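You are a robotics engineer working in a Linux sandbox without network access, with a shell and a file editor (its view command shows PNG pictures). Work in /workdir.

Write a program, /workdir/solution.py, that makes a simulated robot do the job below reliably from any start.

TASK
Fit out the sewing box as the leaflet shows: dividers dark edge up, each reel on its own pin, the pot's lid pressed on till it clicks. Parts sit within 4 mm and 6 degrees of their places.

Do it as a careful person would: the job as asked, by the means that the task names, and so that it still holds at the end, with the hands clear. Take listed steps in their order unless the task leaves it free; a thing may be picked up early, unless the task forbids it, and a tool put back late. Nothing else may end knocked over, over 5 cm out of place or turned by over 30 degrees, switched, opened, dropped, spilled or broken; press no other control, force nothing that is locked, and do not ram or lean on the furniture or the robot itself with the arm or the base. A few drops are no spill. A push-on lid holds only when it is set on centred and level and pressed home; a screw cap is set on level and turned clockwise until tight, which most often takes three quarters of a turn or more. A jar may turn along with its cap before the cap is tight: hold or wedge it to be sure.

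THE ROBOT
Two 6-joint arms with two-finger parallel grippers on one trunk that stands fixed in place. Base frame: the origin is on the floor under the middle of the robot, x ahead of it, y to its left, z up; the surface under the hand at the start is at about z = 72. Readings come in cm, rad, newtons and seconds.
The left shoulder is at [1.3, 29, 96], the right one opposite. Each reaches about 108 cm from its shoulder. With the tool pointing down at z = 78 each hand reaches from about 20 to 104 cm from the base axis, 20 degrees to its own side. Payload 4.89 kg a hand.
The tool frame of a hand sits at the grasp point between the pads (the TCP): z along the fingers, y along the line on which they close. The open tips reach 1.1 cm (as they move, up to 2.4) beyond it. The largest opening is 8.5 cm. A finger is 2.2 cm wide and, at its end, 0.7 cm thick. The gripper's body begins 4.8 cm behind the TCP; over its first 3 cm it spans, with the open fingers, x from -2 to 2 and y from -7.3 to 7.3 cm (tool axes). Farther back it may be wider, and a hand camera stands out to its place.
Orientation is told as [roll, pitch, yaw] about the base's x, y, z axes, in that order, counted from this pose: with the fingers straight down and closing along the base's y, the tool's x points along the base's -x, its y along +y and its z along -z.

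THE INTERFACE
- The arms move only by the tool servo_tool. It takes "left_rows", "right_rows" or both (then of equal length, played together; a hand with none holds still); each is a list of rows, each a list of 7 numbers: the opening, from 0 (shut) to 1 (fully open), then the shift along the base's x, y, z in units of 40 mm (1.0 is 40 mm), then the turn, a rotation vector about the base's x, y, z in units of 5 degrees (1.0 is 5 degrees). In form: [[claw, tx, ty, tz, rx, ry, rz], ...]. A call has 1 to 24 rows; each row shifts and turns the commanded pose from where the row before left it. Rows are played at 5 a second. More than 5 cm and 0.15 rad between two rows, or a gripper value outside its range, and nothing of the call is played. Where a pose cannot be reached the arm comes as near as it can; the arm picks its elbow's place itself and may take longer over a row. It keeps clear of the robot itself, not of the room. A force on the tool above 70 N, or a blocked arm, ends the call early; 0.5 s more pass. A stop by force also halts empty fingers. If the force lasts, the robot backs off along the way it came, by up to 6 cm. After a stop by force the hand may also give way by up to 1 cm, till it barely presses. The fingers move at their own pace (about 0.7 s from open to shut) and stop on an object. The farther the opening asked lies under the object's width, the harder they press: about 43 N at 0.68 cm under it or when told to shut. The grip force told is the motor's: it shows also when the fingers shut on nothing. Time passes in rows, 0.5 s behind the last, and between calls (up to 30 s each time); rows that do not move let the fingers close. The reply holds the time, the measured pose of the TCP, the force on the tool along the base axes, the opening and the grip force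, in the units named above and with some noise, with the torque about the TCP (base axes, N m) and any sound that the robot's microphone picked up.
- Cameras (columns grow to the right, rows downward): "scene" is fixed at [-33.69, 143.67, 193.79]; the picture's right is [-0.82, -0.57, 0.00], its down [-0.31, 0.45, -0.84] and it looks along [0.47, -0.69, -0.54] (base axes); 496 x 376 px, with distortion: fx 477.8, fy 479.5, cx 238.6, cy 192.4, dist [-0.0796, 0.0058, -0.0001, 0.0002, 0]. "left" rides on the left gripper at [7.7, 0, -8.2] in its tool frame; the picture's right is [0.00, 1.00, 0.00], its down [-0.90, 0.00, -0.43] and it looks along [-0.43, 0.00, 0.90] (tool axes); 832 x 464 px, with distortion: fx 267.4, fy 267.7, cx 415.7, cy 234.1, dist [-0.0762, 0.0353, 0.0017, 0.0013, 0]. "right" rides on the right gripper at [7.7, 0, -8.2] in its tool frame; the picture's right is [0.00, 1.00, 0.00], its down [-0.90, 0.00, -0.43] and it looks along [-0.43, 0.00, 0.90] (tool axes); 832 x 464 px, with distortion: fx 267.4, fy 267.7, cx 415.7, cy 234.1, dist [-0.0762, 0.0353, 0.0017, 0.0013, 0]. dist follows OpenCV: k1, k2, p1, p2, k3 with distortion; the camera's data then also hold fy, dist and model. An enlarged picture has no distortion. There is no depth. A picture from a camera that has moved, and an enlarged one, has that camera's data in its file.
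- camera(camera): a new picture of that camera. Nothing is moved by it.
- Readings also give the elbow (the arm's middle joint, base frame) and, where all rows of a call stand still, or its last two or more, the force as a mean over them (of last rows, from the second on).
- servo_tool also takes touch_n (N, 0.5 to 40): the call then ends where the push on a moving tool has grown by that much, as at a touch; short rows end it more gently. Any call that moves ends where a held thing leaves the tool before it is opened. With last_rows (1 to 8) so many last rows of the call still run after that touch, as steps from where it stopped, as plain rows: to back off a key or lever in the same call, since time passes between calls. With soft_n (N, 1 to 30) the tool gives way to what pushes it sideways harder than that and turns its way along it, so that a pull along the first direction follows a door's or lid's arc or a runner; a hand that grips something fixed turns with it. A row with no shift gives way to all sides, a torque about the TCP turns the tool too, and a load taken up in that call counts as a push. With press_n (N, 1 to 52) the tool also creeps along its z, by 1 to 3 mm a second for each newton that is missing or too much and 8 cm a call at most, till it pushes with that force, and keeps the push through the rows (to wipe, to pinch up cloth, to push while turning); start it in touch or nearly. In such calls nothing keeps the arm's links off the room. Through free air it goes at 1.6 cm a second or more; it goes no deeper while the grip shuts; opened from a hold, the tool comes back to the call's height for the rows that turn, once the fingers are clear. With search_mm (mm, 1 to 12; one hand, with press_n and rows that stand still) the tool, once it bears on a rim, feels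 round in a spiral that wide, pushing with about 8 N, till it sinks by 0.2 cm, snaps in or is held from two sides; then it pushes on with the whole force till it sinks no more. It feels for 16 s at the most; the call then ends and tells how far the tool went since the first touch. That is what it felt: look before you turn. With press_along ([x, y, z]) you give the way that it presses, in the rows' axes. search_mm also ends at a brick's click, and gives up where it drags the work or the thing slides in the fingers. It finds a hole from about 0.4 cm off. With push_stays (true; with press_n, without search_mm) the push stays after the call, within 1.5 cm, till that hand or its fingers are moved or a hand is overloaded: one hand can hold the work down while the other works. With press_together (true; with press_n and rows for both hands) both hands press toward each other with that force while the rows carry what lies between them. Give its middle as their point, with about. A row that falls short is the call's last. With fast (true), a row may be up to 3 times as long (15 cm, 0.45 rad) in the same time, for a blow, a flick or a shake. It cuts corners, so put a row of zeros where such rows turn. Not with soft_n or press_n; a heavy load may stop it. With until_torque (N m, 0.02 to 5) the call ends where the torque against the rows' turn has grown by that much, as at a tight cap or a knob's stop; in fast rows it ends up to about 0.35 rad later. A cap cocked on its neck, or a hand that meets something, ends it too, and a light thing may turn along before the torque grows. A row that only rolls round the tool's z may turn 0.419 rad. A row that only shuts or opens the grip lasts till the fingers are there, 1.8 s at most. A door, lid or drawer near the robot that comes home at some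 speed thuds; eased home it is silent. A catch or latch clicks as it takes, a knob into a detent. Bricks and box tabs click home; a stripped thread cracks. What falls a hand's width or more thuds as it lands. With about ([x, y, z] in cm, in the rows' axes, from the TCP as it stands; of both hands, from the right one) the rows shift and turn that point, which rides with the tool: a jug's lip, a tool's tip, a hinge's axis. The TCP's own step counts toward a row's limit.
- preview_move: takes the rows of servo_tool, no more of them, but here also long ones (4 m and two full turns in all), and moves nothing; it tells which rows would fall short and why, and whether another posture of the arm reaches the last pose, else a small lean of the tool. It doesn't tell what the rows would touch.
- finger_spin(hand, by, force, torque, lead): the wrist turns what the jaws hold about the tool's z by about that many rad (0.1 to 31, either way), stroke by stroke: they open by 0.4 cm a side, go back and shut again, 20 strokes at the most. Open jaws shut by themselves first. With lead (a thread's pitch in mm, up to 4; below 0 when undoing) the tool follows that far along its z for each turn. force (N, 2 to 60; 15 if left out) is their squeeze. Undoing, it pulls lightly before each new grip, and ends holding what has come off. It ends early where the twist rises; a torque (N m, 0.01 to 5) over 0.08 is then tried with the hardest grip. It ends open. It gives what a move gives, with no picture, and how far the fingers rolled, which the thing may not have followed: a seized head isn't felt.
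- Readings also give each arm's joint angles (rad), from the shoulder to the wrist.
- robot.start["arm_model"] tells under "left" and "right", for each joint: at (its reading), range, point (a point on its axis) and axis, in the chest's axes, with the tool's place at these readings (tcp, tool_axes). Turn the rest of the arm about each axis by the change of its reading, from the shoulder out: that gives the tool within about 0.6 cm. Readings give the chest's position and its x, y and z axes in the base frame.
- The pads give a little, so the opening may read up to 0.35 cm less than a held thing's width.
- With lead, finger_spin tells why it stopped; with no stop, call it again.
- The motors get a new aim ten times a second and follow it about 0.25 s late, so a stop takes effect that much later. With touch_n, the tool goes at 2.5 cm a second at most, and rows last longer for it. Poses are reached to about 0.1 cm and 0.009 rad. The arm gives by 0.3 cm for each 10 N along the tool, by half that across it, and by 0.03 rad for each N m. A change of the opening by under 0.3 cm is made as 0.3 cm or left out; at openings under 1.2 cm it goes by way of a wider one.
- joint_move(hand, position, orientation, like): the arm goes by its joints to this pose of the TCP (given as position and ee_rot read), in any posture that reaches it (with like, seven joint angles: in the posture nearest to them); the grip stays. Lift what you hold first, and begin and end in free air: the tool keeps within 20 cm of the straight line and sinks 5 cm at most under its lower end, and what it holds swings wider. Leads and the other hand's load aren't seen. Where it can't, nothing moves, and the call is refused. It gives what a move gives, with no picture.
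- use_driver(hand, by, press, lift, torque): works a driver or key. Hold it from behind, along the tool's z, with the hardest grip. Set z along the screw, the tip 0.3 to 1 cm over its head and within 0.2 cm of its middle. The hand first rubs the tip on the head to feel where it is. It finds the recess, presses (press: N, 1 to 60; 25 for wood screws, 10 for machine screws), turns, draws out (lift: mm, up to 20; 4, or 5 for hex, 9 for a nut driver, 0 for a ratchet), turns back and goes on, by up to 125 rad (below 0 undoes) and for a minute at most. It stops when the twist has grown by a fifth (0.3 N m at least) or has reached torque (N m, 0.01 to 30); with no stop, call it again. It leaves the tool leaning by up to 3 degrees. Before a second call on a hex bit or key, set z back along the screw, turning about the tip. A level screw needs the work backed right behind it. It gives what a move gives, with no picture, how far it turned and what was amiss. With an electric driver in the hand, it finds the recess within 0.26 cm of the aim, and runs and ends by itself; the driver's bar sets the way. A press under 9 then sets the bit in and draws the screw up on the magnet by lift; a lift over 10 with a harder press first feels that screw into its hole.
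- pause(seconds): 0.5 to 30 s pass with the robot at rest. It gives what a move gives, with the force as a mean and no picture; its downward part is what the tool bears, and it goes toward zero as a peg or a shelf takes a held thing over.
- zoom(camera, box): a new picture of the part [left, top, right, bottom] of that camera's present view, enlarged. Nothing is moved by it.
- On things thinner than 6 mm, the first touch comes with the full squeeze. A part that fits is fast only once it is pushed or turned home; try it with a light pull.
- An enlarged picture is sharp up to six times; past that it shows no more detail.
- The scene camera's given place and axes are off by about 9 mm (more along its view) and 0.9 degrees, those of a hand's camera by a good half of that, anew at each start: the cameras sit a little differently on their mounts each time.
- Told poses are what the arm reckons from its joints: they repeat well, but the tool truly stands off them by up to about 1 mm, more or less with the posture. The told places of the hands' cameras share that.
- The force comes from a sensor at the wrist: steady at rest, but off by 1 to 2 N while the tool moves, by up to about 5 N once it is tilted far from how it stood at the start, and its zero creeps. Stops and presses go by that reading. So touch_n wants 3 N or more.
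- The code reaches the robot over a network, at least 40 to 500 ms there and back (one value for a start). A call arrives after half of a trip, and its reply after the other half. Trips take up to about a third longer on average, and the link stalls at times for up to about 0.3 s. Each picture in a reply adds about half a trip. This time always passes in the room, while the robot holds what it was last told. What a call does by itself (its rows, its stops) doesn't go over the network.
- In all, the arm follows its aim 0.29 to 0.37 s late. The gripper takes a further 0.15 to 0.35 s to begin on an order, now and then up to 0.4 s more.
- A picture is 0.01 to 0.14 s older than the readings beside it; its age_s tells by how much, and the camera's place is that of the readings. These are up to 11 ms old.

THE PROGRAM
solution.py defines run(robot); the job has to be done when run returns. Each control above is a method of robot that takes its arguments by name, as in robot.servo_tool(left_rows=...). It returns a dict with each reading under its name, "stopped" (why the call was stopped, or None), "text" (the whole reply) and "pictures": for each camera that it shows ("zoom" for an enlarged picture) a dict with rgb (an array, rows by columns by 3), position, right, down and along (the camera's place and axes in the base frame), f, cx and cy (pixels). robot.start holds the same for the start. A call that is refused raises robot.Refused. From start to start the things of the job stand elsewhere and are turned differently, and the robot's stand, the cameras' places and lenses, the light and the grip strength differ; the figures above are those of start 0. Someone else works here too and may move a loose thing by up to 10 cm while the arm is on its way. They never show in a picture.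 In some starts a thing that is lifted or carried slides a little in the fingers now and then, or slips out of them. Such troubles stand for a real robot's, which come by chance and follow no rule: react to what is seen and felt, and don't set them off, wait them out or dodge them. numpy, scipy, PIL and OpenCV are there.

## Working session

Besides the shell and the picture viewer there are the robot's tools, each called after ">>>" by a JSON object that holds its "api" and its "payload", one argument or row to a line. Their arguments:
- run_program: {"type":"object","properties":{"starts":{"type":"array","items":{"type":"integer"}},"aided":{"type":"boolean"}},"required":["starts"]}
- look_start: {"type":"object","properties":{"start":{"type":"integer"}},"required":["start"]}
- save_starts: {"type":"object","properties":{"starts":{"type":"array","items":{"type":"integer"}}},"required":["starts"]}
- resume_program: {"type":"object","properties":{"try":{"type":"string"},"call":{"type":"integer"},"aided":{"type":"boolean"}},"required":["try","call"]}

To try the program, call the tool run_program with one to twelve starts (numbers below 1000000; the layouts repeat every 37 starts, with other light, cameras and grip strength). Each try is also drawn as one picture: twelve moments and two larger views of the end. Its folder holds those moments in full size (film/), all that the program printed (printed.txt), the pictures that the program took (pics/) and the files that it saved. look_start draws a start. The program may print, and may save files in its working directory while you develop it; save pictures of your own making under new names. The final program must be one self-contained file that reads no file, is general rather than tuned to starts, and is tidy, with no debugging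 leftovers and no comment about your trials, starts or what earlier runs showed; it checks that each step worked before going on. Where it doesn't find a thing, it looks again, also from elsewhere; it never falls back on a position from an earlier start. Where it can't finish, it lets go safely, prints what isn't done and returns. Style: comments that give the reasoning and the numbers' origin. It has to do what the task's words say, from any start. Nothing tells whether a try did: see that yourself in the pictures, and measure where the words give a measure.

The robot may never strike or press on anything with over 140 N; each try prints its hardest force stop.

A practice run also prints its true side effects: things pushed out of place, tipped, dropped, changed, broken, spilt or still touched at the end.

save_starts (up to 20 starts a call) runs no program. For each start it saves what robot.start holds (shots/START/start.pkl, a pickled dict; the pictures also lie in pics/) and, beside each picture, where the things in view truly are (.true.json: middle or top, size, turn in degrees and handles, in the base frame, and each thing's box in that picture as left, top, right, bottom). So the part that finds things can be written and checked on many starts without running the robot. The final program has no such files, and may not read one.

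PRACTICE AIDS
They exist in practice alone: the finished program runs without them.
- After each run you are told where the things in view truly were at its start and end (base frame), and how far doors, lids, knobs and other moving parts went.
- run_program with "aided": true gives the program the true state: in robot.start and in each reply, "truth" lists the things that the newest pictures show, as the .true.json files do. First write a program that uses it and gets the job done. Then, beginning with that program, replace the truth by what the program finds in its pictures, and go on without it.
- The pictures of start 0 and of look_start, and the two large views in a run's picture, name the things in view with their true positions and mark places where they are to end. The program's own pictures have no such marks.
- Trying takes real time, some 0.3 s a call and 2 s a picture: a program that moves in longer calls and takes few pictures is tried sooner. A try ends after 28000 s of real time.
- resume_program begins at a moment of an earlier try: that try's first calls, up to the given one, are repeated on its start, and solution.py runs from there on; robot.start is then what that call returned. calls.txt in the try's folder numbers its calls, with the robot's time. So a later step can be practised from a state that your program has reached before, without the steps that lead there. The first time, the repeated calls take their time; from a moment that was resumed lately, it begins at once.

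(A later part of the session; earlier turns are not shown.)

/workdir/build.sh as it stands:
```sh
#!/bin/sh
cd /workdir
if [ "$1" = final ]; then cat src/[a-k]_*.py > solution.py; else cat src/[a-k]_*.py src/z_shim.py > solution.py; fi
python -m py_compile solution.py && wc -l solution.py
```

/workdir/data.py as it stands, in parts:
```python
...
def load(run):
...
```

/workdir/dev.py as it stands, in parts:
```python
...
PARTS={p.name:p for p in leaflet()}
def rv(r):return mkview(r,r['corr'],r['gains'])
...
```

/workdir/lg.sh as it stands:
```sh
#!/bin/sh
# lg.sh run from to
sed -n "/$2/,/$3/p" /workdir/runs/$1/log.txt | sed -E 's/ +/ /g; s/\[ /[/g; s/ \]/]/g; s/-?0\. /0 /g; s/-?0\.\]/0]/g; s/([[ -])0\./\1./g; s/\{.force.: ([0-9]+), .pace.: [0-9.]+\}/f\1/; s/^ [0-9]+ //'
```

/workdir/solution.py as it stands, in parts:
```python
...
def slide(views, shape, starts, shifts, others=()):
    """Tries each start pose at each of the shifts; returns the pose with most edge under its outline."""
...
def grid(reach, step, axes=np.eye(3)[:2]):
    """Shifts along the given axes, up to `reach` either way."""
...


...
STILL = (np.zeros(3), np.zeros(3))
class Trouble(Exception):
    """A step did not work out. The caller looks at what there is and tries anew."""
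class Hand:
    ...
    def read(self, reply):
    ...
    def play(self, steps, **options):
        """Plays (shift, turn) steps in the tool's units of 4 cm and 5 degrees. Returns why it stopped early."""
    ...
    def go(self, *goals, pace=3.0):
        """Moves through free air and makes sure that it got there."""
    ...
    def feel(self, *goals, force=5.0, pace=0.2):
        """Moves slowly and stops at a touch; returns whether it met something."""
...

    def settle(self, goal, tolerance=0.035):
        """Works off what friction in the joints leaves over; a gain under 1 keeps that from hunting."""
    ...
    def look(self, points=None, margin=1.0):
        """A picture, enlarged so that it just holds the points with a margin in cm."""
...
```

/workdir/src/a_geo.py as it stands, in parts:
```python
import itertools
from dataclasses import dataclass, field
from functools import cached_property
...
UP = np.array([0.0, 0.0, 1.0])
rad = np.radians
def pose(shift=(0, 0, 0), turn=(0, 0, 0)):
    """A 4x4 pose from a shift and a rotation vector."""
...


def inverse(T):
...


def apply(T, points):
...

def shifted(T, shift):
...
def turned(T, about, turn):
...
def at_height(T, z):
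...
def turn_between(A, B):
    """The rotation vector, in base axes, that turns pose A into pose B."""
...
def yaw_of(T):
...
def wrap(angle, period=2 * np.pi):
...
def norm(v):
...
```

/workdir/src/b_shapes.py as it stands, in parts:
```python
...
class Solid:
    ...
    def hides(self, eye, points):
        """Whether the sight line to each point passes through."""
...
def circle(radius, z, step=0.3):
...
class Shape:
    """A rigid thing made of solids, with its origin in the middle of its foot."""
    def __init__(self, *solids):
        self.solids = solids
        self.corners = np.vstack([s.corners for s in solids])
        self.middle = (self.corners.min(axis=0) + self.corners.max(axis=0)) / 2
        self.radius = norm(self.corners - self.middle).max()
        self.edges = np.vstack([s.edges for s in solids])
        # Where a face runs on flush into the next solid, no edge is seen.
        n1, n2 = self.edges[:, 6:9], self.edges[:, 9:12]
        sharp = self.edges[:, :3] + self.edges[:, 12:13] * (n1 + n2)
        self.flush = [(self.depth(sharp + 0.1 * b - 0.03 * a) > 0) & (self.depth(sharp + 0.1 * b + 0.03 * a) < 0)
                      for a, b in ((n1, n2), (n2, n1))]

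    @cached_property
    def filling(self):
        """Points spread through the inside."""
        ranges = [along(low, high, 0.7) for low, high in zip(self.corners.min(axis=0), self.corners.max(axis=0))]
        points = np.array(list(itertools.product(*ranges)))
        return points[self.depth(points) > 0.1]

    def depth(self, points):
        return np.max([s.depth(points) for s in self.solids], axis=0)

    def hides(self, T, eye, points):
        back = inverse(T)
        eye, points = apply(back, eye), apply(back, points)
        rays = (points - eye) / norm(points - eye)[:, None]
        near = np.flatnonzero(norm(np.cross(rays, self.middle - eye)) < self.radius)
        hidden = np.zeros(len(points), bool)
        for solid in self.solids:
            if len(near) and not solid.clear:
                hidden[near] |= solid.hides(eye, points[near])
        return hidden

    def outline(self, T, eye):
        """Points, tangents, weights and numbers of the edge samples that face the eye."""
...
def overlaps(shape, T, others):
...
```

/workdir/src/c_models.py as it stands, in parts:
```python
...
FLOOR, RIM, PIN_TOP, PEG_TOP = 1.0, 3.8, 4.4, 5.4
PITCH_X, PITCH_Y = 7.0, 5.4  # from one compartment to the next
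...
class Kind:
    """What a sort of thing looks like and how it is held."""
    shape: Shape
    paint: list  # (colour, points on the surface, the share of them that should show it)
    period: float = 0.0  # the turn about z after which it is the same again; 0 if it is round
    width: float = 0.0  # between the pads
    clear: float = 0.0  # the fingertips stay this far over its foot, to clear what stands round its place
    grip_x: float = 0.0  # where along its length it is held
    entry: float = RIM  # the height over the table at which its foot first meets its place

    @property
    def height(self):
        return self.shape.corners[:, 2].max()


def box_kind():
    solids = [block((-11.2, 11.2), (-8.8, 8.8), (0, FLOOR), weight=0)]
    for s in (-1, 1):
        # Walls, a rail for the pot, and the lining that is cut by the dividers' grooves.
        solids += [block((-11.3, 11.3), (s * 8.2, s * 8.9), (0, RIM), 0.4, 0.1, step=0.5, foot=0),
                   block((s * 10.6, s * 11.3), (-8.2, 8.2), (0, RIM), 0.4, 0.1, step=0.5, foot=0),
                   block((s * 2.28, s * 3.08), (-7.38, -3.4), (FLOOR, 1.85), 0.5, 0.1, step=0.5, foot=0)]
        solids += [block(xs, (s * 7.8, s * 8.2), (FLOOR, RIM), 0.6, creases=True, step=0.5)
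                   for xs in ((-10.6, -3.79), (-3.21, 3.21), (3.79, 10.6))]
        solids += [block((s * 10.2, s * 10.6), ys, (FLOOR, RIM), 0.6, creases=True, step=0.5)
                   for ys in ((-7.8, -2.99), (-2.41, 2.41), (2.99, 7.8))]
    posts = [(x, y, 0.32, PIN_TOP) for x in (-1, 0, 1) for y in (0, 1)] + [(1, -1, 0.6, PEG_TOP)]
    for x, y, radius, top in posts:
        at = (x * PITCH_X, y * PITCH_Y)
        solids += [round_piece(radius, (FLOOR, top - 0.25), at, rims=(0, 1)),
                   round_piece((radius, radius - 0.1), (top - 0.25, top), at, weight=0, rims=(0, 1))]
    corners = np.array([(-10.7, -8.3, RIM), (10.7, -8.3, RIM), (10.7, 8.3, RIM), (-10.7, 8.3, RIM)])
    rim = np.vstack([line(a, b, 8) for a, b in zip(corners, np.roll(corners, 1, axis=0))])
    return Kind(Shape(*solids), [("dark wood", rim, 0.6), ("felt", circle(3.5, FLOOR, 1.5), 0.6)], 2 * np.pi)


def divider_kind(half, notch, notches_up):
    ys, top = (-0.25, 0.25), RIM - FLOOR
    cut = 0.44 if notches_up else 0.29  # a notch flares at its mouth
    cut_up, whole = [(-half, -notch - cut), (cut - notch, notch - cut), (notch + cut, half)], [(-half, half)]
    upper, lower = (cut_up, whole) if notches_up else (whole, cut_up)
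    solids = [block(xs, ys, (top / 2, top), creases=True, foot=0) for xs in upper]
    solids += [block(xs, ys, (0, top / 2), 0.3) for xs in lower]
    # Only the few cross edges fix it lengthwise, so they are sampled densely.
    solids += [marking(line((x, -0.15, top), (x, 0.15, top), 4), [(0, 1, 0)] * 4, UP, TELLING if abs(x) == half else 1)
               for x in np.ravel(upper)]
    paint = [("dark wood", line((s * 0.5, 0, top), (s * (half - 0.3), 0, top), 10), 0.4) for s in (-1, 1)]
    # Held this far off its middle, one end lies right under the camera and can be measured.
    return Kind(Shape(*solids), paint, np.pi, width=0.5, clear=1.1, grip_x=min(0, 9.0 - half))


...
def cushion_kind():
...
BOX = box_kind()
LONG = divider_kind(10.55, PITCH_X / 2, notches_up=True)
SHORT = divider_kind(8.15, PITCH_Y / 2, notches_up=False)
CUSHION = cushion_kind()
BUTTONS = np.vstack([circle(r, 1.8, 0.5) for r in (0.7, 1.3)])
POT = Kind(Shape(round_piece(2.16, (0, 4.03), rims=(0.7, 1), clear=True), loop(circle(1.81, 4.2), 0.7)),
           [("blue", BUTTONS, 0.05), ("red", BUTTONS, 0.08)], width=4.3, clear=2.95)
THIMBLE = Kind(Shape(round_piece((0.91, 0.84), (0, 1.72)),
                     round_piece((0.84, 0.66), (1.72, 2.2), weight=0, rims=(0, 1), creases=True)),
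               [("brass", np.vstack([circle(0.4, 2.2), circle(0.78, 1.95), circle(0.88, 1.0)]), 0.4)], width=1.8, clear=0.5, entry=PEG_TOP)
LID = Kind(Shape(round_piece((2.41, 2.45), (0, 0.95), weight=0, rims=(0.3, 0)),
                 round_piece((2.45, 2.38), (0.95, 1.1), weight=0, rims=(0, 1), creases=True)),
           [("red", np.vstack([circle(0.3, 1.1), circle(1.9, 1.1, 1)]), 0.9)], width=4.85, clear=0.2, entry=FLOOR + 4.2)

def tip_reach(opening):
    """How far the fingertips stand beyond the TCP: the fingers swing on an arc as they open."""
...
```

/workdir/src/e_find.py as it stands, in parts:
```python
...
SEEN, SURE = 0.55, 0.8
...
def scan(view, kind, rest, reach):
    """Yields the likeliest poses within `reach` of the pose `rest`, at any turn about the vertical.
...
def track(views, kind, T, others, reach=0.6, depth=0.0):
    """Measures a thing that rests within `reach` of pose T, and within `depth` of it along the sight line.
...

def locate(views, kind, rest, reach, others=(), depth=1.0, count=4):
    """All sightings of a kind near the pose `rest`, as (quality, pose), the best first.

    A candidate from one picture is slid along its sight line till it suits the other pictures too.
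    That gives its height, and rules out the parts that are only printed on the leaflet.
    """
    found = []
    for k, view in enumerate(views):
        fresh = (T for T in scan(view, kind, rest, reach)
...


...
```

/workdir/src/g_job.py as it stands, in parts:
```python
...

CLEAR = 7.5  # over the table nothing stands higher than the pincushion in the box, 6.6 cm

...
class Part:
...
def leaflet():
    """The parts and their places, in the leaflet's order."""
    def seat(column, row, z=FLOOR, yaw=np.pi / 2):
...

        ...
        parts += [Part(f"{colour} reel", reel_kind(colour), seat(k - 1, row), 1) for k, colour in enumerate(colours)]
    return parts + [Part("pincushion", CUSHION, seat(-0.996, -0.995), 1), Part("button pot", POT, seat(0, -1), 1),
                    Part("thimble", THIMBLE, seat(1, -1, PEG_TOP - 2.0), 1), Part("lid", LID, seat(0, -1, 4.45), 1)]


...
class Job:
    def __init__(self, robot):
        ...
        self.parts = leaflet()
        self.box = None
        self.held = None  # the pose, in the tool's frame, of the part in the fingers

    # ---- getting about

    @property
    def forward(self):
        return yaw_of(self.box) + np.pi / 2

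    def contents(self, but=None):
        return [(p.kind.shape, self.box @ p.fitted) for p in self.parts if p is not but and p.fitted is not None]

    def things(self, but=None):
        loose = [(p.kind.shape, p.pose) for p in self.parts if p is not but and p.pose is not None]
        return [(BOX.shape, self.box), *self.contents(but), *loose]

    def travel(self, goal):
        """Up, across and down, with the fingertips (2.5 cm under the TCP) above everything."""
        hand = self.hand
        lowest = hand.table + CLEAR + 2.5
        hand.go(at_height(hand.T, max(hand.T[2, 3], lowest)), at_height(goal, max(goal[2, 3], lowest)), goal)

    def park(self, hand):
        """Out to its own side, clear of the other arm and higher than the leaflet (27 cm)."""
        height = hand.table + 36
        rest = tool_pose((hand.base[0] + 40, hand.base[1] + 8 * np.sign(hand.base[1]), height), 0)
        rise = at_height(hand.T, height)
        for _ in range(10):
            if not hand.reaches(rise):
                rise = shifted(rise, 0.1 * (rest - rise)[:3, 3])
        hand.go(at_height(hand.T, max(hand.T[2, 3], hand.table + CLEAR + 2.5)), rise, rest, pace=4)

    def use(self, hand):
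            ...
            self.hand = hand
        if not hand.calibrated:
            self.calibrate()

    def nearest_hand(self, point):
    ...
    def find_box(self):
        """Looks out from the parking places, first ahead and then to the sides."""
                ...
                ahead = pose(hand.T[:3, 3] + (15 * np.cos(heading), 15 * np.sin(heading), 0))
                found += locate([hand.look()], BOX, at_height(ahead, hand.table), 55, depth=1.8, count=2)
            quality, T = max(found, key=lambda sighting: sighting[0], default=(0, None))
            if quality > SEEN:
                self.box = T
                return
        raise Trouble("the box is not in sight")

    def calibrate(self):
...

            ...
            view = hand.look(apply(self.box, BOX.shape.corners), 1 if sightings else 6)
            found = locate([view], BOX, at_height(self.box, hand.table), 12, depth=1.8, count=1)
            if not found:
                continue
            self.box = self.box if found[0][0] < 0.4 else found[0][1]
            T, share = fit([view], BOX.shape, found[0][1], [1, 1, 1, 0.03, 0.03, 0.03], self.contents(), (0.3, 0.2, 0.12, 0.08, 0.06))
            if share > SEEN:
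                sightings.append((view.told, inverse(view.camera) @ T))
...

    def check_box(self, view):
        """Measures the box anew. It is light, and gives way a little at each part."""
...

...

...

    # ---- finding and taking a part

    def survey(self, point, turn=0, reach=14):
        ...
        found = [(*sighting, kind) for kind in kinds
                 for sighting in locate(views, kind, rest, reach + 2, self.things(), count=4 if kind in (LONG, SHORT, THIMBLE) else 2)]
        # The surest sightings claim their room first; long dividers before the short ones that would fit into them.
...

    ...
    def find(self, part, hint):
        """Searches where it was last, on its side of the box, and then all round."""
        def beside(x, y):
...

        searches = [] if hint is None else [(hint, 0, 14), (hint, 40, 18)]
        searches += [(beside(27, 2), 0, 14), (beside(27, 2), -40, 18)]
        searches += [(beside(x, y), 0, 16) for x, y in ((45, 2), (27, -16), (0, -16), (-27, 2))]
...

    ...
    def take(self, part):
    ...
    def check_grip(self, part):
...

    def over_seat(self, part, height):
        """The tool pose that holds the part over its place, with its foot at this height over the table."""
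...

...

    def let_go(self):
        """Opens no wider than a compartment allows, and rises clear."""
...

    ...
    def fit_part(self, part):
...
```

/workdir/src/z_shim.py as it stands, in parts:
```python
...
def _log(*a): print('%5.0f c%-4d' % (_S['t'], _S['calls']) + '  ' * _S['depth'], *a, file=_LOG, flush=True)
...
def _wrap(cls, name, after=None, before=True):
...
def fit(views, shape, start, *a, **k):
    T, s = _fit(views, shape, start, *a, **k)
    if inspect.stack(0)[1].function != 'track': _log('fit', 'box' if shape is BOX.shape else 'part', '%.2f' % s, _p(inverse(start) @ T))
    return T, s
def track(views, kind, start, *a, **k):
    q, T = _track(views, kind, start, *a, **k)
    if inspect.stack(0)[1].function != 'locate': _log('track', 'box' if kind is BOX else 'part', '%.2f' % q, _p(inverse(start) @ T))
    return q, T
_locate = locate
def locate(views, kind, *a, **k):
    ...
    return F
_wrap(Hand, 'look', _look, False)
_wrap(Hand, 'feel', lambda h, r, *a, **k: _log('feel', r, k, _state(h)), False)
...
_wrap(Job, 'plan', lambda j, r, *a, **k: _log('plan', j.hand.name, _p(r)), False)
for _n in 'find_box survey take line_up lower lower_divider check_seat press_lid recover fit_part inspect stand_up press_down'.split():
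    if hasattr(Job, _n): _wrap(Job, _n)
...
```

View /workdir/pics/a.png

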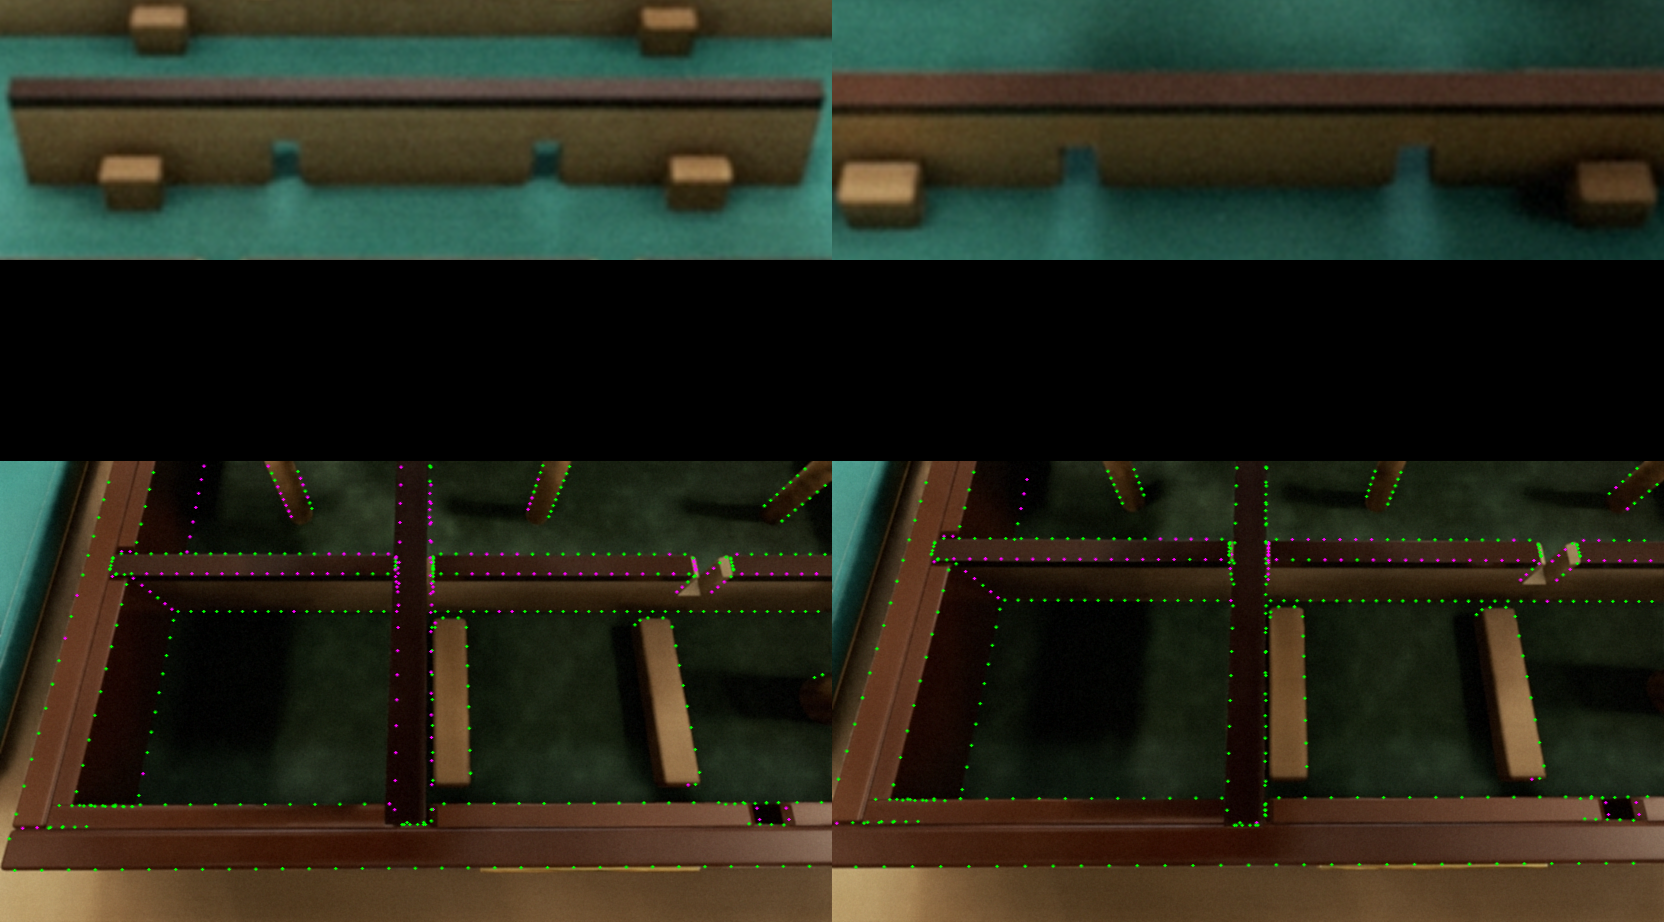

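```bash
cd /workdir && cat > ed.py <<'E'
def sub(f,a,b,n=1):
    f='/workdir/src/'+f if not f.startswith('/') else f
    s=open(f).read();assert s.count(a)>=1,('missing',f,a[:60]);assert n==0 or s.count(a)==n,('many',f,a[:60],s.count(a));open(f,'w').write(s.replace(a,b))
def between(f,a,b,new):
    f='/workdir/src/'+f if not f.startswith('/') else f
    s=open(f).read();i=s.index(a);j=s.index(b,i+1) if b else len(s);open(f,'w').write(s[:i]+new+s[j:])
E
python - <<'E'
from ed import *
sub('a_geo.py','import itertools\nfrom dataclasses import dataclass, field','import copy\nimport itertools\nfrom dataclasses import dataclass, field, replace')
sub('b_shapes.py','        self.solids = solids\n','        self.solids, self.load = solids, []\n')
sub('b_shapes.py','''    @cached_property
    def filling''','''    def holding(self, load):
        """The same shape with things riding in it, which hide some of its edges."""
        loaded = copy.copy(self)
        loaded.load = load
        return loaded

    @cached_property
    def filling''')
sub('b_shapes.py','''                hidden[near] |= solid.hides(eye, points[near])
''','''                hidden[near] |= solid.hides(eye, points[near])
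        for shape, X in self.load:
            hidden |= shape.hides(X, eye, points)
''')
sub('c_models.py','''    return Kind(Shape(*solids), [("dark wood", rim, 0.6), ("felt", circle(3.5, FLOOR, 1.5), 0.6)], 2 * np.pi)''',
'''    felt = np.array([(x * PITCH_X + dx, y * PITCH_Y + dy, FLOOR) for x, y, _, _ in posts for dx in (-1.9, 1.9) for dy in (-1, 1)])
    return Kind(Shape(*solids), [("dark wood", rim, 0.6), ("felt", felt, 0.4)], 2 * np.pi)''')
sub('c_models.py','''    entry: float = RIM  # the height over the table at which its foot first meets its place
''','''    entry: float = RIM  # the height over the table at which its foot first meets its place
    aside: float = 0.0  # it is measured this far along x from its place, where the view is better
    seated: float = 0.6  # stopped less than this far over its seat, it is past all that could catch it
''')
sub('c_models.py','''    # Held this far off its middle, one end lies right under the camera and can be measured.
    return Kind(Shape(*solids), paint, np.pi, width=0.5, clear=1.1, grip_x=min(0, 9.0 - half))''',
'''    # Held this far off its middle, one end lies right under the camera; it shows best against the pale table.
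    return Kind(Shape(*solids), paint, np.pi, width=0.5, clear=1.1, grip_x=min(0, 9.0 - half), aside=-1.7, seated=0.25)''')
sub('c_models.py','width=4.85, clear=0.2, entry=FLOOR + 4.2)','width=4.85, clear=0.2, entry=FLOOR + 4.2, aside=2.5, seated=0.25)')
between('e_find.py','def locate(',None,'''def locate(views, kind, rest, reach, heights, others, count):
    """All sightings of a kind standing near the pose `rest` at one of the heights, as (quality, pose).

    A candidate from one picture has to suit the other pictures too. That tells its height,
    and rules out the parts that are only printed on the leaflet.
    """
    found = []
    for view in views:
        fresh = (T for T in scan(view, kind, rest, reach)
                 if not overlaps(kind.shape, T, [*others, *((kind.shape, X) for quality, X in found if quality > SURE)]))
        for T in itertools.islice(fresh, count):
            ray = apply(T, UP * kind.height) - view.eye
            found += [track(views, kind, shifted(T, ray * (z - T[2, 3]) / ray[2]), others, 0.4) for z in heights]
    return found


def locate_box(view, kind, rest, reach, others=(), depth=1.8):
    """Sightings of the box. From above it is the same both ways round but for its pins, so both are tried."""
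    return [track([view], kind, T @ pose(turn=UP * turn), others, 0.5, depth)
            for T in itertools.islice(scan(view, kind, rest, reach), 2) for turn in (0, np.pi)]


def best_of(sightings):
    return max(sightings, key=lambda sighting: sighting[0], default=(0.0, None))


def fit_held(view, kind, T, squared):
    """Measures a part in the fingers. It can slide along the pads, and swing about the line on which they close."""
    shape, y = kind.shape, view.tool[:3, 1]
    x = np.cross(y, UP)
    # A divider is seen edge-on, which tells nothing of its height.
    drop = 0 if squared or kind in DIVIDERS else 1.2
    slack = [0.06, 0.1, 0.005 + drop / 3, 0.003, 0.001 if squared else 0.003, 0.01]
    shifts = grid((0.11, 0.16, drop), 0.05, [x, y, UP])
    best, share = fit([view], shape, slide([view], shape, [T], shifts[shifts[:, 2] < 0.6]), slack)
    T = shifted(T, y * (y @ (best - T)[:3, 3]))
    pads = apply(view.tool, UP * (tip_reach(kind.width) - 0.8))
    # Its weight pulls it straight down; any other move has to suit the picture clearly better.
    for swings, gain in (([0], 0.06), (range(-10, 11), 0.1))[:1 if squared else 2]:
        starts = [turned(T, pads, y * k * 0.13 / shape.radius) for k in swings]
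        moved = fit([view], shape, slide([view], shape, starts, grid((1.2, drop), 0.07, [x, UP])), slack)
        if moved[1] > share + gain:
            best, share = moved
    return best, share
''')
sub('c_models.py','CUSHION = cushion_kind()','DIVIDERS = (LONG, SHORT)\nCUSHION = cushion_kind()')
g='g_job.py'
sub(g,'''                found += locate([hand.look()], BOX, at_height(ahead, hand.table), 55, depth=1.8, count=2)
            quality, T = max(found, key=lambda sighting: sighting[0], default=(0, None))
            if quality > SEEN:
                self.box = T
                return
''','''                found += locate_box(hand.look(), BOX, at_height(ahead, hand.table), 55)
            quality, T = best_of(found)
            if quality > SEEN:
                self.box = T
                self.use(self.nearest_hand(apply(T, (-TRAY_OFFSET, 0, 0))))
                return
''')
sub(g,'''            found = locate([view], BOX, at_height(self.box, hand.table), 12, depth=1.8, count=1)
            if not found:
                continue
            self.box = self.box if found[0][0] < 0.4 else found[0][1]
            T, share = fit([view], BOX.shape, found[0][1], [1, 1, 1, 0.03, 0.03, 0.03], self.contents(), (0.3, 0.2, 0.12, 0.08, 0.06))
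''','''            T = self.spot_box(view, depth=1.8)
            T, share = fit([view], self.filled_box.shape, T, [1, 1, 1, 0.03, 0.03, 0.03], (), (0.3, 0.2, 0.12, 0.08, 0.06))
''')
between(g,'    def check_box(','    # ---- finding and taking','''    @property
    def filled_box(self):
        return replace(BOX, shape=BOX.shape.holding([(p.kind.shape, p.fitted) for p in self.parts if p.fitted is not None]))

    def spot_box(self, view, depth=0.0):
        """Searches 14 cm round the box's last place. Once parts are in, it is known which way round it is."""
        kind = self.filled_box
        found = locate_box(view, kind, at_height(self.box, self.hand.table), 14, self.in_hand(), depth)
        quality, T = best_of(s for s in found if not kind.shape.load or s[1][:3, 0] @ self.box[:3, 0] > 0)
        return T if quality > 0.3 else self.box

    def check_box(self, view):
        """Measures the box anew. It is light, and gives way a little at each part."""
        if not self.refit_box(view, self.box) and not self.refit_box(view, self.spot_box(view)):
            raise Trouble("the box is not where it was")

    def refit_box(self, view, T):
        _, T = track([view], self.filled_box, T, self.in_hand(), 0.4)
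        T, share = fit([view], self.filled_box.shape, T, [0.2, 0.2, 0.1, 0.002, 0.002, 0.02], self.in_hand(), (0.08, 0.06))
        if share > SEEN:
            self.box = pose(apply(T, UP * RIM) - UP * RIM, UP * yaw_of(T))
        return share > SEEN

    def in_hand(self):
        return [] if self.held is None else [(self.part.kind.shape, self.hand.T @ self.held)]

''')
sub(g,'''locate(views, kind, rest, reach + 2, self.things(), count=4 if kind in (LONG, SHORT, THIMBLE) else 2)]''','''locate(views, kind, rest, reach + 2, (hand.table, rest[2, 3]), self.things(), 4 if kind in (*DIVIDERS, THIMBLE) else 2)]''')
sub(g,'(beside(27, 2), 0, 14), (beside(27, 2), -40, 18)','(beside(TRAY_OFFSET, 2), 0, 14), (beside(TRAY_OFFSET, 2), -40, 18)')
sub(g,'CLEAR = 7.5','TRAY_OFFSET = 27  # from the middle of the box to that of a tray set down beside it\nCLEAR = 7.5')
between(g,'    def over_seat(','    def let_go(','''    def over_seat(self, part, height, aside=0.0):
        """The tool pose that holds the part over its place, with its foot at this height over the table."""
        return self.box @ at_height(part.seat, height) @ pose((aside, 0, 0)) @ inverse(self.held)

    def slanted(self, part, height, along, slant, nudge):
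        """The tool pose that has the part's near edge at this height, and the rest of it higher."""
        level = shifted(self.box @ at_height(part.seat, height) @ pose((along, 0, 0)), nudge)
        edge = apply(level, (part.kind.shape.corners[:, 0].min(), 0, 0))
        return turned(level, edge, -level[:3, 1] * rad(slant)) @ inverse(self.held)

    def measure_held(self, part, squared=False):
        """Measures the box and the part in the fingers from one camera pose, so that the camera's errors cancel."""
        hand, shape = self.hand, part.kind.shape
        self.check_grip(part)
        wide = hand.look(apply(self.box, BOX.shape.corners))
        points = apply(hand.T @ self.held, shape.edges[shape.edges[:, 0] < (-3.5 if part.kind in DIVIDERS else 2.5), :3])
        if part.kind is LID:
            points = np.vstack([points, apply(self.box @ self.pot.fitted, POT.shape.corners)])
        close = hand.look(points, 1.5 if part.kind in DIVIDERS else 1.0)
        best, share = fit_held(close, part.kind, hand.T @ self.held, squared)
        if share < 0.3:
            raise Trouble("it cannot be made out in the fingers")
        self.held = inverse(hand.T) @ best
        self.check_box(wide)
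        if part.kind is LID:
            # The pot has 3 mm of play in its compartment, and the lid goes where the pot is.
            others = self.things(self.pot) + self.in_hand()
            T = slide([close], POT.shape, [self.box @ self.pot.seat], grid((0.15, 0.35), 0.05, self.box[:3, :2].T), others)
            T, share = fit([close], POT.shape, T, [0.1, 0.1, 0.01, 0.002, 0.002, 0.002], others, (0.1, 0.07))
            if share > SEEN:
                self.pot.fitted = inverse(self.box) @ T
                part.seat[:2, 3] = self.pot.fitted[:2, 3]

    def line_up(self, part):
        """Carries the part over its place and down to 1.5 cm above it, looking after each move."""
        hand, kind = self.hand, part.kind
        for _ in range(4):
            goal = self.over_seat(part, kind.entry + 1.5, kind.aside)
            high = shifted(goal, UP * (CLEAR - 1 - kind.entry))
            hand.go(at_height(hand.T, high[2, 3]), high, pace=2.5)
            if hand.feel(goal, force=5, pace=0.4):
                hand.go(shifted(hand.T, UP * 1.0), pace=0.5)
            self.measure_held(part)
            goal = self.over_seat(part, kind.entry + 1.5, kind.aside)
            if norm((goal - hand.T)[:2, 3]) < 0.6 and norm(turn_between(hand.T, goal)) < 0.06:
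                return
        raise Trouble("it does not come to rest over its place")

    def gap(self, part):
        """How far the held part's foot is above its seat."""
        return (self.hand.T @ self.held - self.box @ part.seat)[2, 3]

    def square_up(self, part, offset):
        """Set down on the rim beside its place, a part levels itself in the fingers and shows its true height."""
        hand, kind = self.hand, part.kind
        start = shifted(self.over_seat(part, kind.entry + 0.5), offset)
        hand.feel(at_height(start, hand.T[2, 3]), start, pace=0.3)
        if not hand.feel(shifted(start, -UP * 1.6), force=10, pace=0.12):
            raise Trouble("it did not come down on the rim")
        T = hand.T @ self.held
        self.held = inverse(hand.T) @ pose((*T[:2, 3], self.box[2, 3] + kind.entry), UP * yaw_of(T))
        hand.go(shifted(hand.T, UP * 1.0), self.over_seat(part, kind.entry + 1.2, kind.aside), pace=0.7)
        self.measure_held(part, squared=True)

    def wiggle(self, way):
        """Shifts to and fro under a light push, which frees a part that friction holds on a lead-in."""
        steps = [(k * way, STILL[1]) for k in (1, 0, -1, -1, 0, 1, 0, 0)]
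        self.hand.play(steps, press_n=4, press_along=[0, 0, -1])

    def lower(self, part, nudge):
        """Straight down over a pin or into a compartment."""
        hand = self.hand
        start = shifted(self.over_seat(part, part.kind.entry + 0.35), nudge)
        hand.feel(start)
        hand.settle(start)
        end = shifted(hand.T, -UP * (self.gap(part) + 0.3))
        if not hand.feel(shifted(hand.T, -UP * 0.8), force=4, pace=0.1):
            hand.feel(end, force=5, pace=0.2)

    def lower_divider(self, part, nudge):
        """A divider has 0.4 mm of play at each end and no lead-in there, so it goes in one end first."""
        hand = self.hand
        self.square_up(part, -self.box[:3, :2] @ np.sign(part.seat[:2, 3].round(1)))
        start = self.slanted(part, RIM + 0.3, 0.13, 2, nudge)
        hand.feel(shifted(start, UP * 0.3), start, pace=0.3)
        hand.settle(start)
        if hand.feel(shifted(start, -UP * 0.6), force=4, pace=0.1):
            return
        # With the near end pressed against its wall, the far end has all the play to itself.
        hand.feel(self.slanted(part, RIM - 0.3, -0.15, 2, nudge), self.slanted(part, RIM - 1.0, -0.25, 2, nudge), force=8, pace=0.1)
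        hand.feel(self.slanted(part, RIM - 1.1, -0.12, 0, nudge), force=6, pace=0.1)
        for swing in (0.12, 0.2, 0):
            hand.feel(shifted(hand.T, -UP * (self.gap(part) + 0.5)), force=9, pace=0.15)
            # Half way down, the notches of crossing dividers meet.
            if not swing or not part.kind.seated < self.gap(part) < 1.5:
                return
            self.wiggle(swing * (self.box @ part.seat)[:3, 0])

    def lower_lid(self, part, nudge):
        """The lid has 0.5 mm of play and no lead-in. Its near edge is hooked over the pot first, and centres it."""
        hand, rim = self.hand, part.kind.entry
        self.square_up(part, 0.4 * hand.T[:3, 1])
        start = self.slanted(part, rim + 0.3, -0.3, SLANT, nudge)
        hand.go(shifted(start, UP * 0.3), start, pace=0.7)
        hand.settle(start)
        if hand.feel(shifted(start, -UP * (0.3 + DEPTH)), force=4, pace=0.1):
            return
        hand.feel(self.slanted(part, rim - DEPTH, PUSH, SLANT, nudge), force=4, pace=0.1)
        hand.feel(self.slanted(part, rim - DEPTH, PUSH, 0, nudge), force=4, pace=0.25)
        hand.feel(self.slanted(part, rim - 0.5, 0, 0, nudge), self.slanted(part, rim - 1.1, 0, 0, nudge), force=5, pace=0.1)

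    def put_in(self, part):
        hand = self.hand
        lower = self.lower_divider if part.kind in DIVIDERS else self.lower_lid if part.kind is LID else self.lower
        for x, y in ((0, 0), (0, 0), (0.1, 0.1), (-0.1, -0.1), (0.1, -0.1), (-0.1, 0.1)):
            self.line_up(part)
            lower(part, self.box[:3, :2] @ (x, y))
            self.check_grip(part)
            if self.gap(part) < part.kind.seated:
                part.pose = hand.T @ self.held
                self.let_go()
                return
        raise Trouble("it does not go into its place")

''')
sub(g,'CLEAR = 7.5','SLANT, DEPTH, PUSH = 12, 0.3, 0.15\nCLEAR = 7.5')
sub(g,'''        self.box = None
''','''        self.pot = next(p for p in self.parts if p.kind is POT)
        self.box = None
''')
sub('z_shim.py',"    if inspect.stack(0)[1].function != 'locate':","    if not any(f.function.startswith('locate') for f in inspect.stack(0)[1:4]):")
sub('z_shim.py',"'box' if shape is BOX.shape","'box' if shape.radius > 13")
sub('z_shim.py',"'box' if kind is BOX else","'box' if kind.shape.radius > 13 else")
between('z_shim.py','_locate = locate','_wrap(Hand','''def _loc(f):
    def locate(views, kind, *a, **k):
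        F = sorted(f(views, kind, *a, **k), key=lambda s: -s[0])
        if F and F[0][0] > .4 or kind.shape.radius > 13: _log('locate', next((p.name for p in _S['job'].parts if p.kind is kind), 'box'), *['%.2f%s' % (q, T[:3, 3].round(1)) for q, T in F[:4] if q > .35])
        return F
    return locate
locate, locate_box = _loc(locate), _loc(locate_box)
''')
sub('z_shim.py','lower lower_divider','lower lower_lid square_up wiggle lower_divider')
E
cat > exp_lid.py <<'E'

def _work(self):
    global SLANT, DEPTH, PUSH
    self.find_box()
    P = {p.name: p for p in self.parts}
    for n in ('front long divider', 'button pot'): self.fit_part(P[n])
    part = self.part = P['lid']; self.find(part, None); self.take(part)
    for SLANT, DEPTH, PUSH in ((12, .3, .15), (8, .25, .15), (12, .3, .3)):
        out = []
        for x, y in ((0, 0), (.1, .12), (-.1, -.12), (.1, -.12), (-.1, .12)):
            try:
                self.line_up(part); self.lower_lid(part, (self.box @ part.seat)[:3, :2] @ (x, y)); out.append('%.2f%s' % (self.gap(part), (part.seat[:2, 3] + [0, 5.4]).round(2)))
                self.hand.look(apply(self.box @ part.seat, LID.shape.corners), 2)
            except Trouble as t: out.append(str(t))
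        _log('RESULT', SLANT, DEPTH, PUSH, *out)
Job.work = _work
E
./build.sh; cat exp_lid.py >> solution.py; python - <<'E'
from dev import *
for run,ii in(('010_start1',range(41,48)),('010_start5',range(36,43)),('010_start5',[153]),('010_start2',[89,88,86,78,71])):
    R=load('runs/'+run)
    for i in ii:
        r=R[i];v=rv(r);k=replace(BOX,shape=BOX.shape.holding([(PARTS[n].kind.shape,p[2]) for n,p in r['parts'].items() if p[2] is not None]))
        t=time.time();F=locate_box(v,k,shifted(r['box'],(5,-6,0)),14,[(PARTS[r['part']].kind.shape,r['T']@r['held'])] if r['held'] is not None else [],1.8 if r['tag']=='calibrate' else 0)
        print(i,r['tag'],*['%.2f %.1f %d;'%(q,norm((T-r['box'])[:3,3]),np.degrees(wrap(yaw_of(T)-yaw_of(r['box'])))) for q,T in F],round(time.time()-t,1))
E
```

```text
1366 solution.py
41 calibrate 0.93 0.2 0; 0.77 0.2 179; 0.58 7.2 0; 0.51 7.1 179; 1.1
42 calibrate 0.93 0.2 0; 0.71 0.2 179; 0.52 6.9 0; 0.44 6.9 179; 1.1
43 calibrate 0.92 0.2 0; 0.72 0.2 179; 0.57 7.1 0; 0.46 7.1 179; 1.1
44 calibrate 0.93 0.2 0; 0.76 0.2 179; 0.45 7.1 0; 0.39 7.1 179; 1.1
45 calibrate 0.94 0.2 0; 0.74 0.2 179; 0.49 7.2 179; 0.61 7.2 0; 1.2
46 calibrate 0.94 0.1 0; 0.71 0.1 179; 0.64 5.5 -179; 0.49 5.4 0; 1.2
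47 calibrate 0.92 0.0 0; 0.69 0.0 179; 0.65 5.4 179; 0.47 5.4 0; 1.2
36 check_seat 0.70 0.1 179; 0.90 0.1 0; 0.43 3.6 179; 0.36 3.6 0; 0.7
37 calibrate 0.91 0.9 0; 0.74 0.9 -179; 0.51 7.2 0; 0.39 7.2 -179; 1.1
38 calibrate 0.89 0.8 0; 0.69 0.8 179; 0.69 6.0 179; 0.54 6.0 0; 1.2
39 calibrate 0.69 0.4 0; 0.56 0.5 -179; 0.41 5.8 179; 0.29 5.7 0; 1.3
40 calibrate 0.92 0.1 0; 0.75 0.1 179; 0.43 6.9 0; 0.36 6.9 179; 1.3
41 calibrate 0.88 0.2 0; 0.68 0.2 179; 0.42 5.5 179; 0.28 5.5 0; 1.1
42 calibrate 0.90 0.4 0; 0.66 0.4 -179; 0.62 5.5 179; 0.47 5.5 0; 1.2
153 work 0.70 0.1 179; 0.85 0.0 0; 0.44 3.2 -179; 0.16 2.5 0; 0.9
89 work 0.59 0.0 0; 0.45 0.0 -179; 0.38 3.6 0; 0.27 3.6 -179; 0.8
88 check_seat 0.28 0.2 -1; 0.26 0.2 178; 0.52 5.9 -179; 0.47 5.9 0; 0.8
86 measure_held 0.45 0.0 -179; 0.85 0.0 0; 0.12 3.8 90; 0.11 3.7 -89; 0.7
78 check_seat 0.21 0.5 176; 0.34 0.4 -2; 0.16 3.8 -179; 0.16 3.8 0; 0.8
71 measure_held 0.46 1.0 179; 0.43 1.1 0; 0.37 2.1 179; 0.37 1.6 0; 0.7
```

>>> {"api": "run_program", "payload": {
  "starts": [7,9],
  "aided": true
}}

```text
start 7: the program ran to its end; ended at 565 s after 355 calls; force stops 0; side effects: sewbox lid is still touched; picture: runs/011_start7/film.png
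truly, at the start (base frame, cm): sewing box middle [44.2, 50.6, 74.7], turned -45.0 degrees; long divider middle [25.0, 69.5, 73.9], turned -45.0 degrees; short divider middle [21.8, 66.4, 73.9], turned -45.0 degrees; long divider middle [31.2, 75.7, 73.9], turned -45.0 degrees; short divider middle [28.1, 72.6, 73.9], turned -45.0 degrees; red cotton reel middle [71.8, 35.7, 74.7], turned -45.0 degrees; orange cotton reel middle [58.8, 39.5, 74.7], turned -45.0 degrees; yellow cotton reel middle [75.9, 31.6, 74.7], turned -45.0 degrees; green cotton reel middle [63.4, 44.1, 74.7], turned -45.0 degrees; blue cotton reel middle [62.9, 35.4, 74.7], turned -45.0 degrees; purple cotton reel middle [67.5, 40.0, 74.7], turned -45.0 degrees; pincushion block middle [55.2, 33.3, 75.3], turned -45.0 degrees; button pot middle [61.6, 26.9, 74.6], turned -45.0 degrees; brass thimble middle [66.3, 22.0, 73.6], turned -45.0 degrees; button pot lid middle [69.3, 28.7, 73.1], turned -45.0 degrees; divider tray middle [26.5, 71.1, 72.8], turned -45.0 degrees
truly, at the end (base frame, cm): sewing box middle [44.1, 50.7, 74.7], turned -45.0 degrees; long divider middle [42.1, 48.8, 74.4], turned -45.0 degrees; short divider middle [21.9, 66.4, 73.9], turned -45.0 degrees; long divider middle [31.2, 75.7, 73.9], turned -45.0 degrees; short divider middle [28.1, 72.6, 73.9], turned -45.0 degrees; red cotton reel middle [71.8, 35.7, 74.7], turned -45.0 degrees; orange cotton reel middle [58.8, 39.5, 74.7], turned -45.0 degrees; yellow cotton reel middle [75.9, 31.6, 74.7], turned -45.0 degrees; green cotton reel middle [63.4, 44.1, 74.7], turned -45.0 degrees; blue cotton reel middle [62.9, 35.4, 74.7], turned -45.0 degrees; purple cotton reel middle [67.5, 40.0, 74.7], turned -45.0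 degrees; pincushion block middle [55.2, 33.3, 75.3], turned -45.0 degrees; button pot middle [40.3, 47.0, 75.1], turned -47.0 degrees; brass thimble middle [66.3, 22.0, 73.6], turned -45.0 degrees; button pot lid middle [40.3, 47.0, 77.1], turned -45.0 degrees; divider tray middle [26.5, 71.1, 72.8], turned -45.0 degrees

start 9: the program ran to its end; ended at 603 s after 350 calls; force stops 0; side effects: sewbox lid is still touched; picture: runs/011_start9/film.png
truly, at the start (base frame, cm): sewing box middle [67.6, -9.5, 74.7], turned -90.0 degrees; long divider middle [66.8, 16.5, 73.9], turned -90.0 degrees; short divider middle [62.4, 16.5, 73.9], turned -90.0 degrees; long divider middle [75.6, 16.5, 73.9], turned -90.0 degrees; short divider middle [71.2, 16.5, 73.9], turned -90.0 degrees; red cotton reel middle [76.0, -40.5, 74.7], turned -90.0 degrees; orange cotton reel middle [69.5, -28.7, 74.7], turned -90.0 degrees; yellow cotton reel middle [76.0, -46.3, 74.7], turned -90.0 degrees; green cotton reel middle [76.0, -28.7, 74.7], turned -90.0 degrees; blue cotton reel middle [69.5, -34.5, 74.7], turned -90.0 degrees; purple cotton reel middle [76.0, -34.5, 74.7], turned -90.0 degrees; pincushion block middle [62.6, -30.5, 75.3], turned -90.0 degrees; button pot middle [62.6, -39.5, 74.6], turned -90.0 degrees; brass thimble middle [62.4, -46.3, 73.6], turned -90.0 degrees; button pot lid middle [69.3, -43.7, 73.1], turned -90.0 degrees; notions tray middle [69.0, -37.5, 72.8], turned -90.0 degrees
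truly, at the end (base frame, cm): sewing box middle [67.7, -9.3, 74.7], turned -91.0 degrees; long divider middle [66.8, 16.5, 73.9], turned -90.0 degrees; short divider middle [62.4, 16.5, 73.9], turned -90.0 degrees; long divider middle [65.0, -9.3, 74.4], turned -91.0 degrees; short divider middle [71.2, 16.5, 73.9], turned -90.0 degrees; red cotton reel middle [76.0, -40.5, 74.7], turned -90.0 degrees; orange cotton reel middle [69.5, -28.7, 74.7], turned -90.0 degrees; yellow cotton reel middle [76.0, -46.3, 74.7], turned -90.0 degrees; green cotton reel middle [76.0, -28.7, 74.7], turned -90.0 degrees; blue cotton reel middle [69.5, -34.5, 74.7], turned -90.0 degrees; purple cotton reel middle [76.0, -34.5, 74.7], turned -90.0 degrees; pincushion block middle [62.6, -30.5, 75.3], turned -90.0 degrees; button pot middle [62.5, -9.2, 75.1], turned -92.0 degrees; brass thimble middle [62.4, -46.3, 73.6], turned -90.0 degrees; button pot lid middle [62.5, -9.2, 77.1], turned -90.0 degrees; divider tray middle [69.0, 16.5, 72.8], turned -90.0 degrees
```

```bash
cd /workdir && grep -hE 'RESULT|!' runs/011*/log.txt | sed -E 's/ +/ /g'; ./lg.sh 011_start9 "line_up lid" "RESULT" | sed -E 's/ op [0-9.]+//' | head -48
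```

```text
 300 c166 RESULT 12 0.3 0.15 0.03[0.02 0.07] 0.07[ 0.1 -0.01] 0.66[0.03 0.13] 0.74[0.09 0.18] 0.07[0.11 0.35]
 437 c269 RESULT 8 0.25 0.15 0.05[0. 0.23] 0.08[0.05 0.3 ] 0.06[0.03 0.33] 0.79[0.1 0.31] 0.06[0.11 0.35]
 565 c355 RESULT 12 0.3 0.3 0.06[-0.03 0.24] 0.09[0.01 0.26] 0.09[-0.13 0.35] 0.08[0.07 0.36] 0.04[0.03 0.26]
 338 c179 RESULT 12 0.3 0.15 0.10[-0.04 0.01] 0.73[-0.03 0.02] 0.33[-0.12 0.26] 0.05[-0.05 0.22] 0.05[0.03 0.31]
 468 c267 RESULT 8 0.25 0.15 0.03[-0.13 0.28] 0.06[-0.13 0.3 ] 0.07[-0.11 0.36] 0.70[-0.03 0.35] 0.02[0.02 0.36]
 603 c350 RESULT 12 0.3 0.3 0.04[-0.13 0.27] 0.07[-0.09 0.36] 0.02[-0.13 0.36] 0.08[-0. 0.32] 0.03[0.07 0.36]
c93 line_up lid
c95 feel False f5 F[.5 -.1 1.3] M[-.01 .07 0] [2.53 .01 2.24][0 0 -.3]
c96 look 30 measure_held
c97 look 31 measure_held
c97 fit part 1.00 [.04 .01 -.04][0 0 0]
c97 fit part 1.00 [-.01 0 0][0 0 0]
c97 fit part 1.00 [-.01 0 0][0 0 0]
c97 track box .88 [0 -.01 0][.1 0 0]
c97 fit box .88 [0 0 0][0 0 0]
c97 fit part .79 [-.01 -.01 0][0 0 0]
c97 held [.02 .01 2.29][-179.7 0 179.9] F[.5 -.1 1.3] M[-.01 .07 0] [2.52 -.02 2.26][0 0 -.3]
c97 lower_lid lid
c97 square_up lid
c98 feel False {'pace': .3} F[.6 -.4 1.3] M[.03 .1 -.02] [.05 .37 1.21][.1 0 .2]
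c99 feel True f10 F[.5 .3 1.8] M[-.09 .04 -.01] [.09 .37 .73][0 -.1 .2]
c101 look 32 measure_held
c102 look 33 measure_held
c102 fit part 1.00 [-.01 0 0][0 0 0]
c102 fit part 1.00 [-.01 0 0][0 0 0]
c102 track box .88 [-.01 0 -.01][.1 0 0]
c102 fit box .88 [0 0 0][0 0 0]
c102 fit part .77 [.01 -.01 0][0 0 0]
c102 held [.03 .01 2.27][-179.7 -.1 179.9] F[.4 -.7 .2] M[.06 .05 -.01] [2.44 0 1.92][0 0 -.3]
c103 settle F[.4 .2 -.1] M[-.03 .05 0] [-.35 -.02 1.58][-.1 -12.1 .1]
c104 feel False f4 F[-.2 0 .3] M[-.02 -.01 0] [-.37 -.01 .95][-.1 -12.1 .1]
c105 feel False f4 F[.6 -.1 -.1] M[0 .09 -.01] [.07 0 .93][.4 -12. 0]
c106 feel False f4 F[.5 -.4 0] M[.02 .07 -.01] [.15 .05 .57][0 -.1 0]
c107 feel True f5 F[.7 -.4 1.1] M[.03 .08 -.01] [-.01 -.05 .1][-.1 .3 0]
c108 look 34 _work
c108 line_up lid
c110 feel False f5 F[1.1 -.1 1.] M[-.01 .16 0] [2.48 0 2.33][0 -.4 0]
c111 look 35 measure_held
c112 look 36 measure_held
c112 fit part 1.00 [.02 0 -.03][0 0 0]
c112 fit part 1.00 [.02 0 -.03][0 0 0]
c112 fit part 1.00 [.02 0 -.03][0 0 0]
c112 track box .88 [0 .01 -.01][.1 0 0]
c112 fit box .88 [0 0 0][0 0 0]
c112 fit part .80 [0 -.02 0][0 0 0]
c112 held [.02 .01 2.29][-179.7 -.1 179.9] F[1.1 -.1 1.] M[-.01 .16 0] [2.52 0 2.27][0 -.4 0]
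c112 lower_lid lid
c112 square_up lid
c113 feel False {'pace': .3} F[1. -.4 .4] M[.05 .14 0] [-.01 .45 1.19][-.1 .1 0]
c114 feel True f10 F[.5 -.2 1.5] M[.05 .03 .01] [.02 .46 .74][-.1 .1 0]
c116 look 37 measure_held
c117 look 38 measure_held
c117 fit part 1.00 [0 0 0][0 0 0]
c117 fit part 1.00 [0 0 0][0 0 0]
```

```bash
cd /workdir && python - <<'E'
from ed import *
g='g_job.py'
sub(g,'SLANT, DEPTH, PUSH = 12, 0.3, 0.15\n','')
sub(g,'''                part.seat[:2, 3] = self.pot.fitted[:2, 3]
''','')
between(g,'    def lower_lid(','    def put_in(','''    def lower_lid(self, part, nudge):
        """The lid has 0.5 mm of play and no lead-in. Its near edge is hooked over the pot first, and centres it."""
        def over_pot():
            return (self.box @ (self.pot.fitted - part.seat))[:3, 3] * (1, 1, 0)

        hand, rim = self.hand, part.kind.entry
        self.square_up(part, over_pot() + 0.4 * hand.T[:3, 1])
        nudge = nudge + over_pot()
        start = self.slanted(part, rim + 0.3, -0.35, 12, nudge)
        hand.go(shifted(start, UP * 0.3), start, pace=0.7)
        hand.settle(start)
        if hand.feel(shifted(start, -UP * 0.6), force=4, pace=0.1):
            return
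        hand.feel(self.slanted(part, rim - 0.3, 0.3, 12, nudge), force=4, pace=0.1)
        hand.feel(self.slanted(part, rim - 0.3, 0.3, 0, nudge), force=4, pace=0.25)
        # On its way down it takes the pot back to the middle of the compartment.
        hand.feel(self.over_seat(part, rim - 0.5), self.over_seat(part, rim - 1.1), force=5, pace=0.1)

''')
between(g,'    def check_box(','    def in_hand(','''    def check_box(self, view):
        """Measures the box anew. It is light, and gives way a little at each part."""
        def refit(T):
            _, T = track([view], kind, T, self.in_hand(), 0.4)
            return fit([view], kind.shape, T, [0.2, 0.2, 0.1, 0.002, 0.002, 0.02], self.in_hand(), (0.08, 0.06))[::-1]

        kind = self.filled_box
        share, T = refit(self.box)
        # Moved by just one compartment, it would still show two thirds of its edges in place.
        if share < 0.72:
            share, T = best_of([(share, T), refit(T), refit(self.spot_box(view))])
        if share < SEEN:
            raise Trouble("the box is not where it was")
        self.box = pose(apply(T, UP * RIM) - UP * RIM, UP * yaw_of(T))

''')
E
./build.sh
```

```text
1372 solution.py
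```

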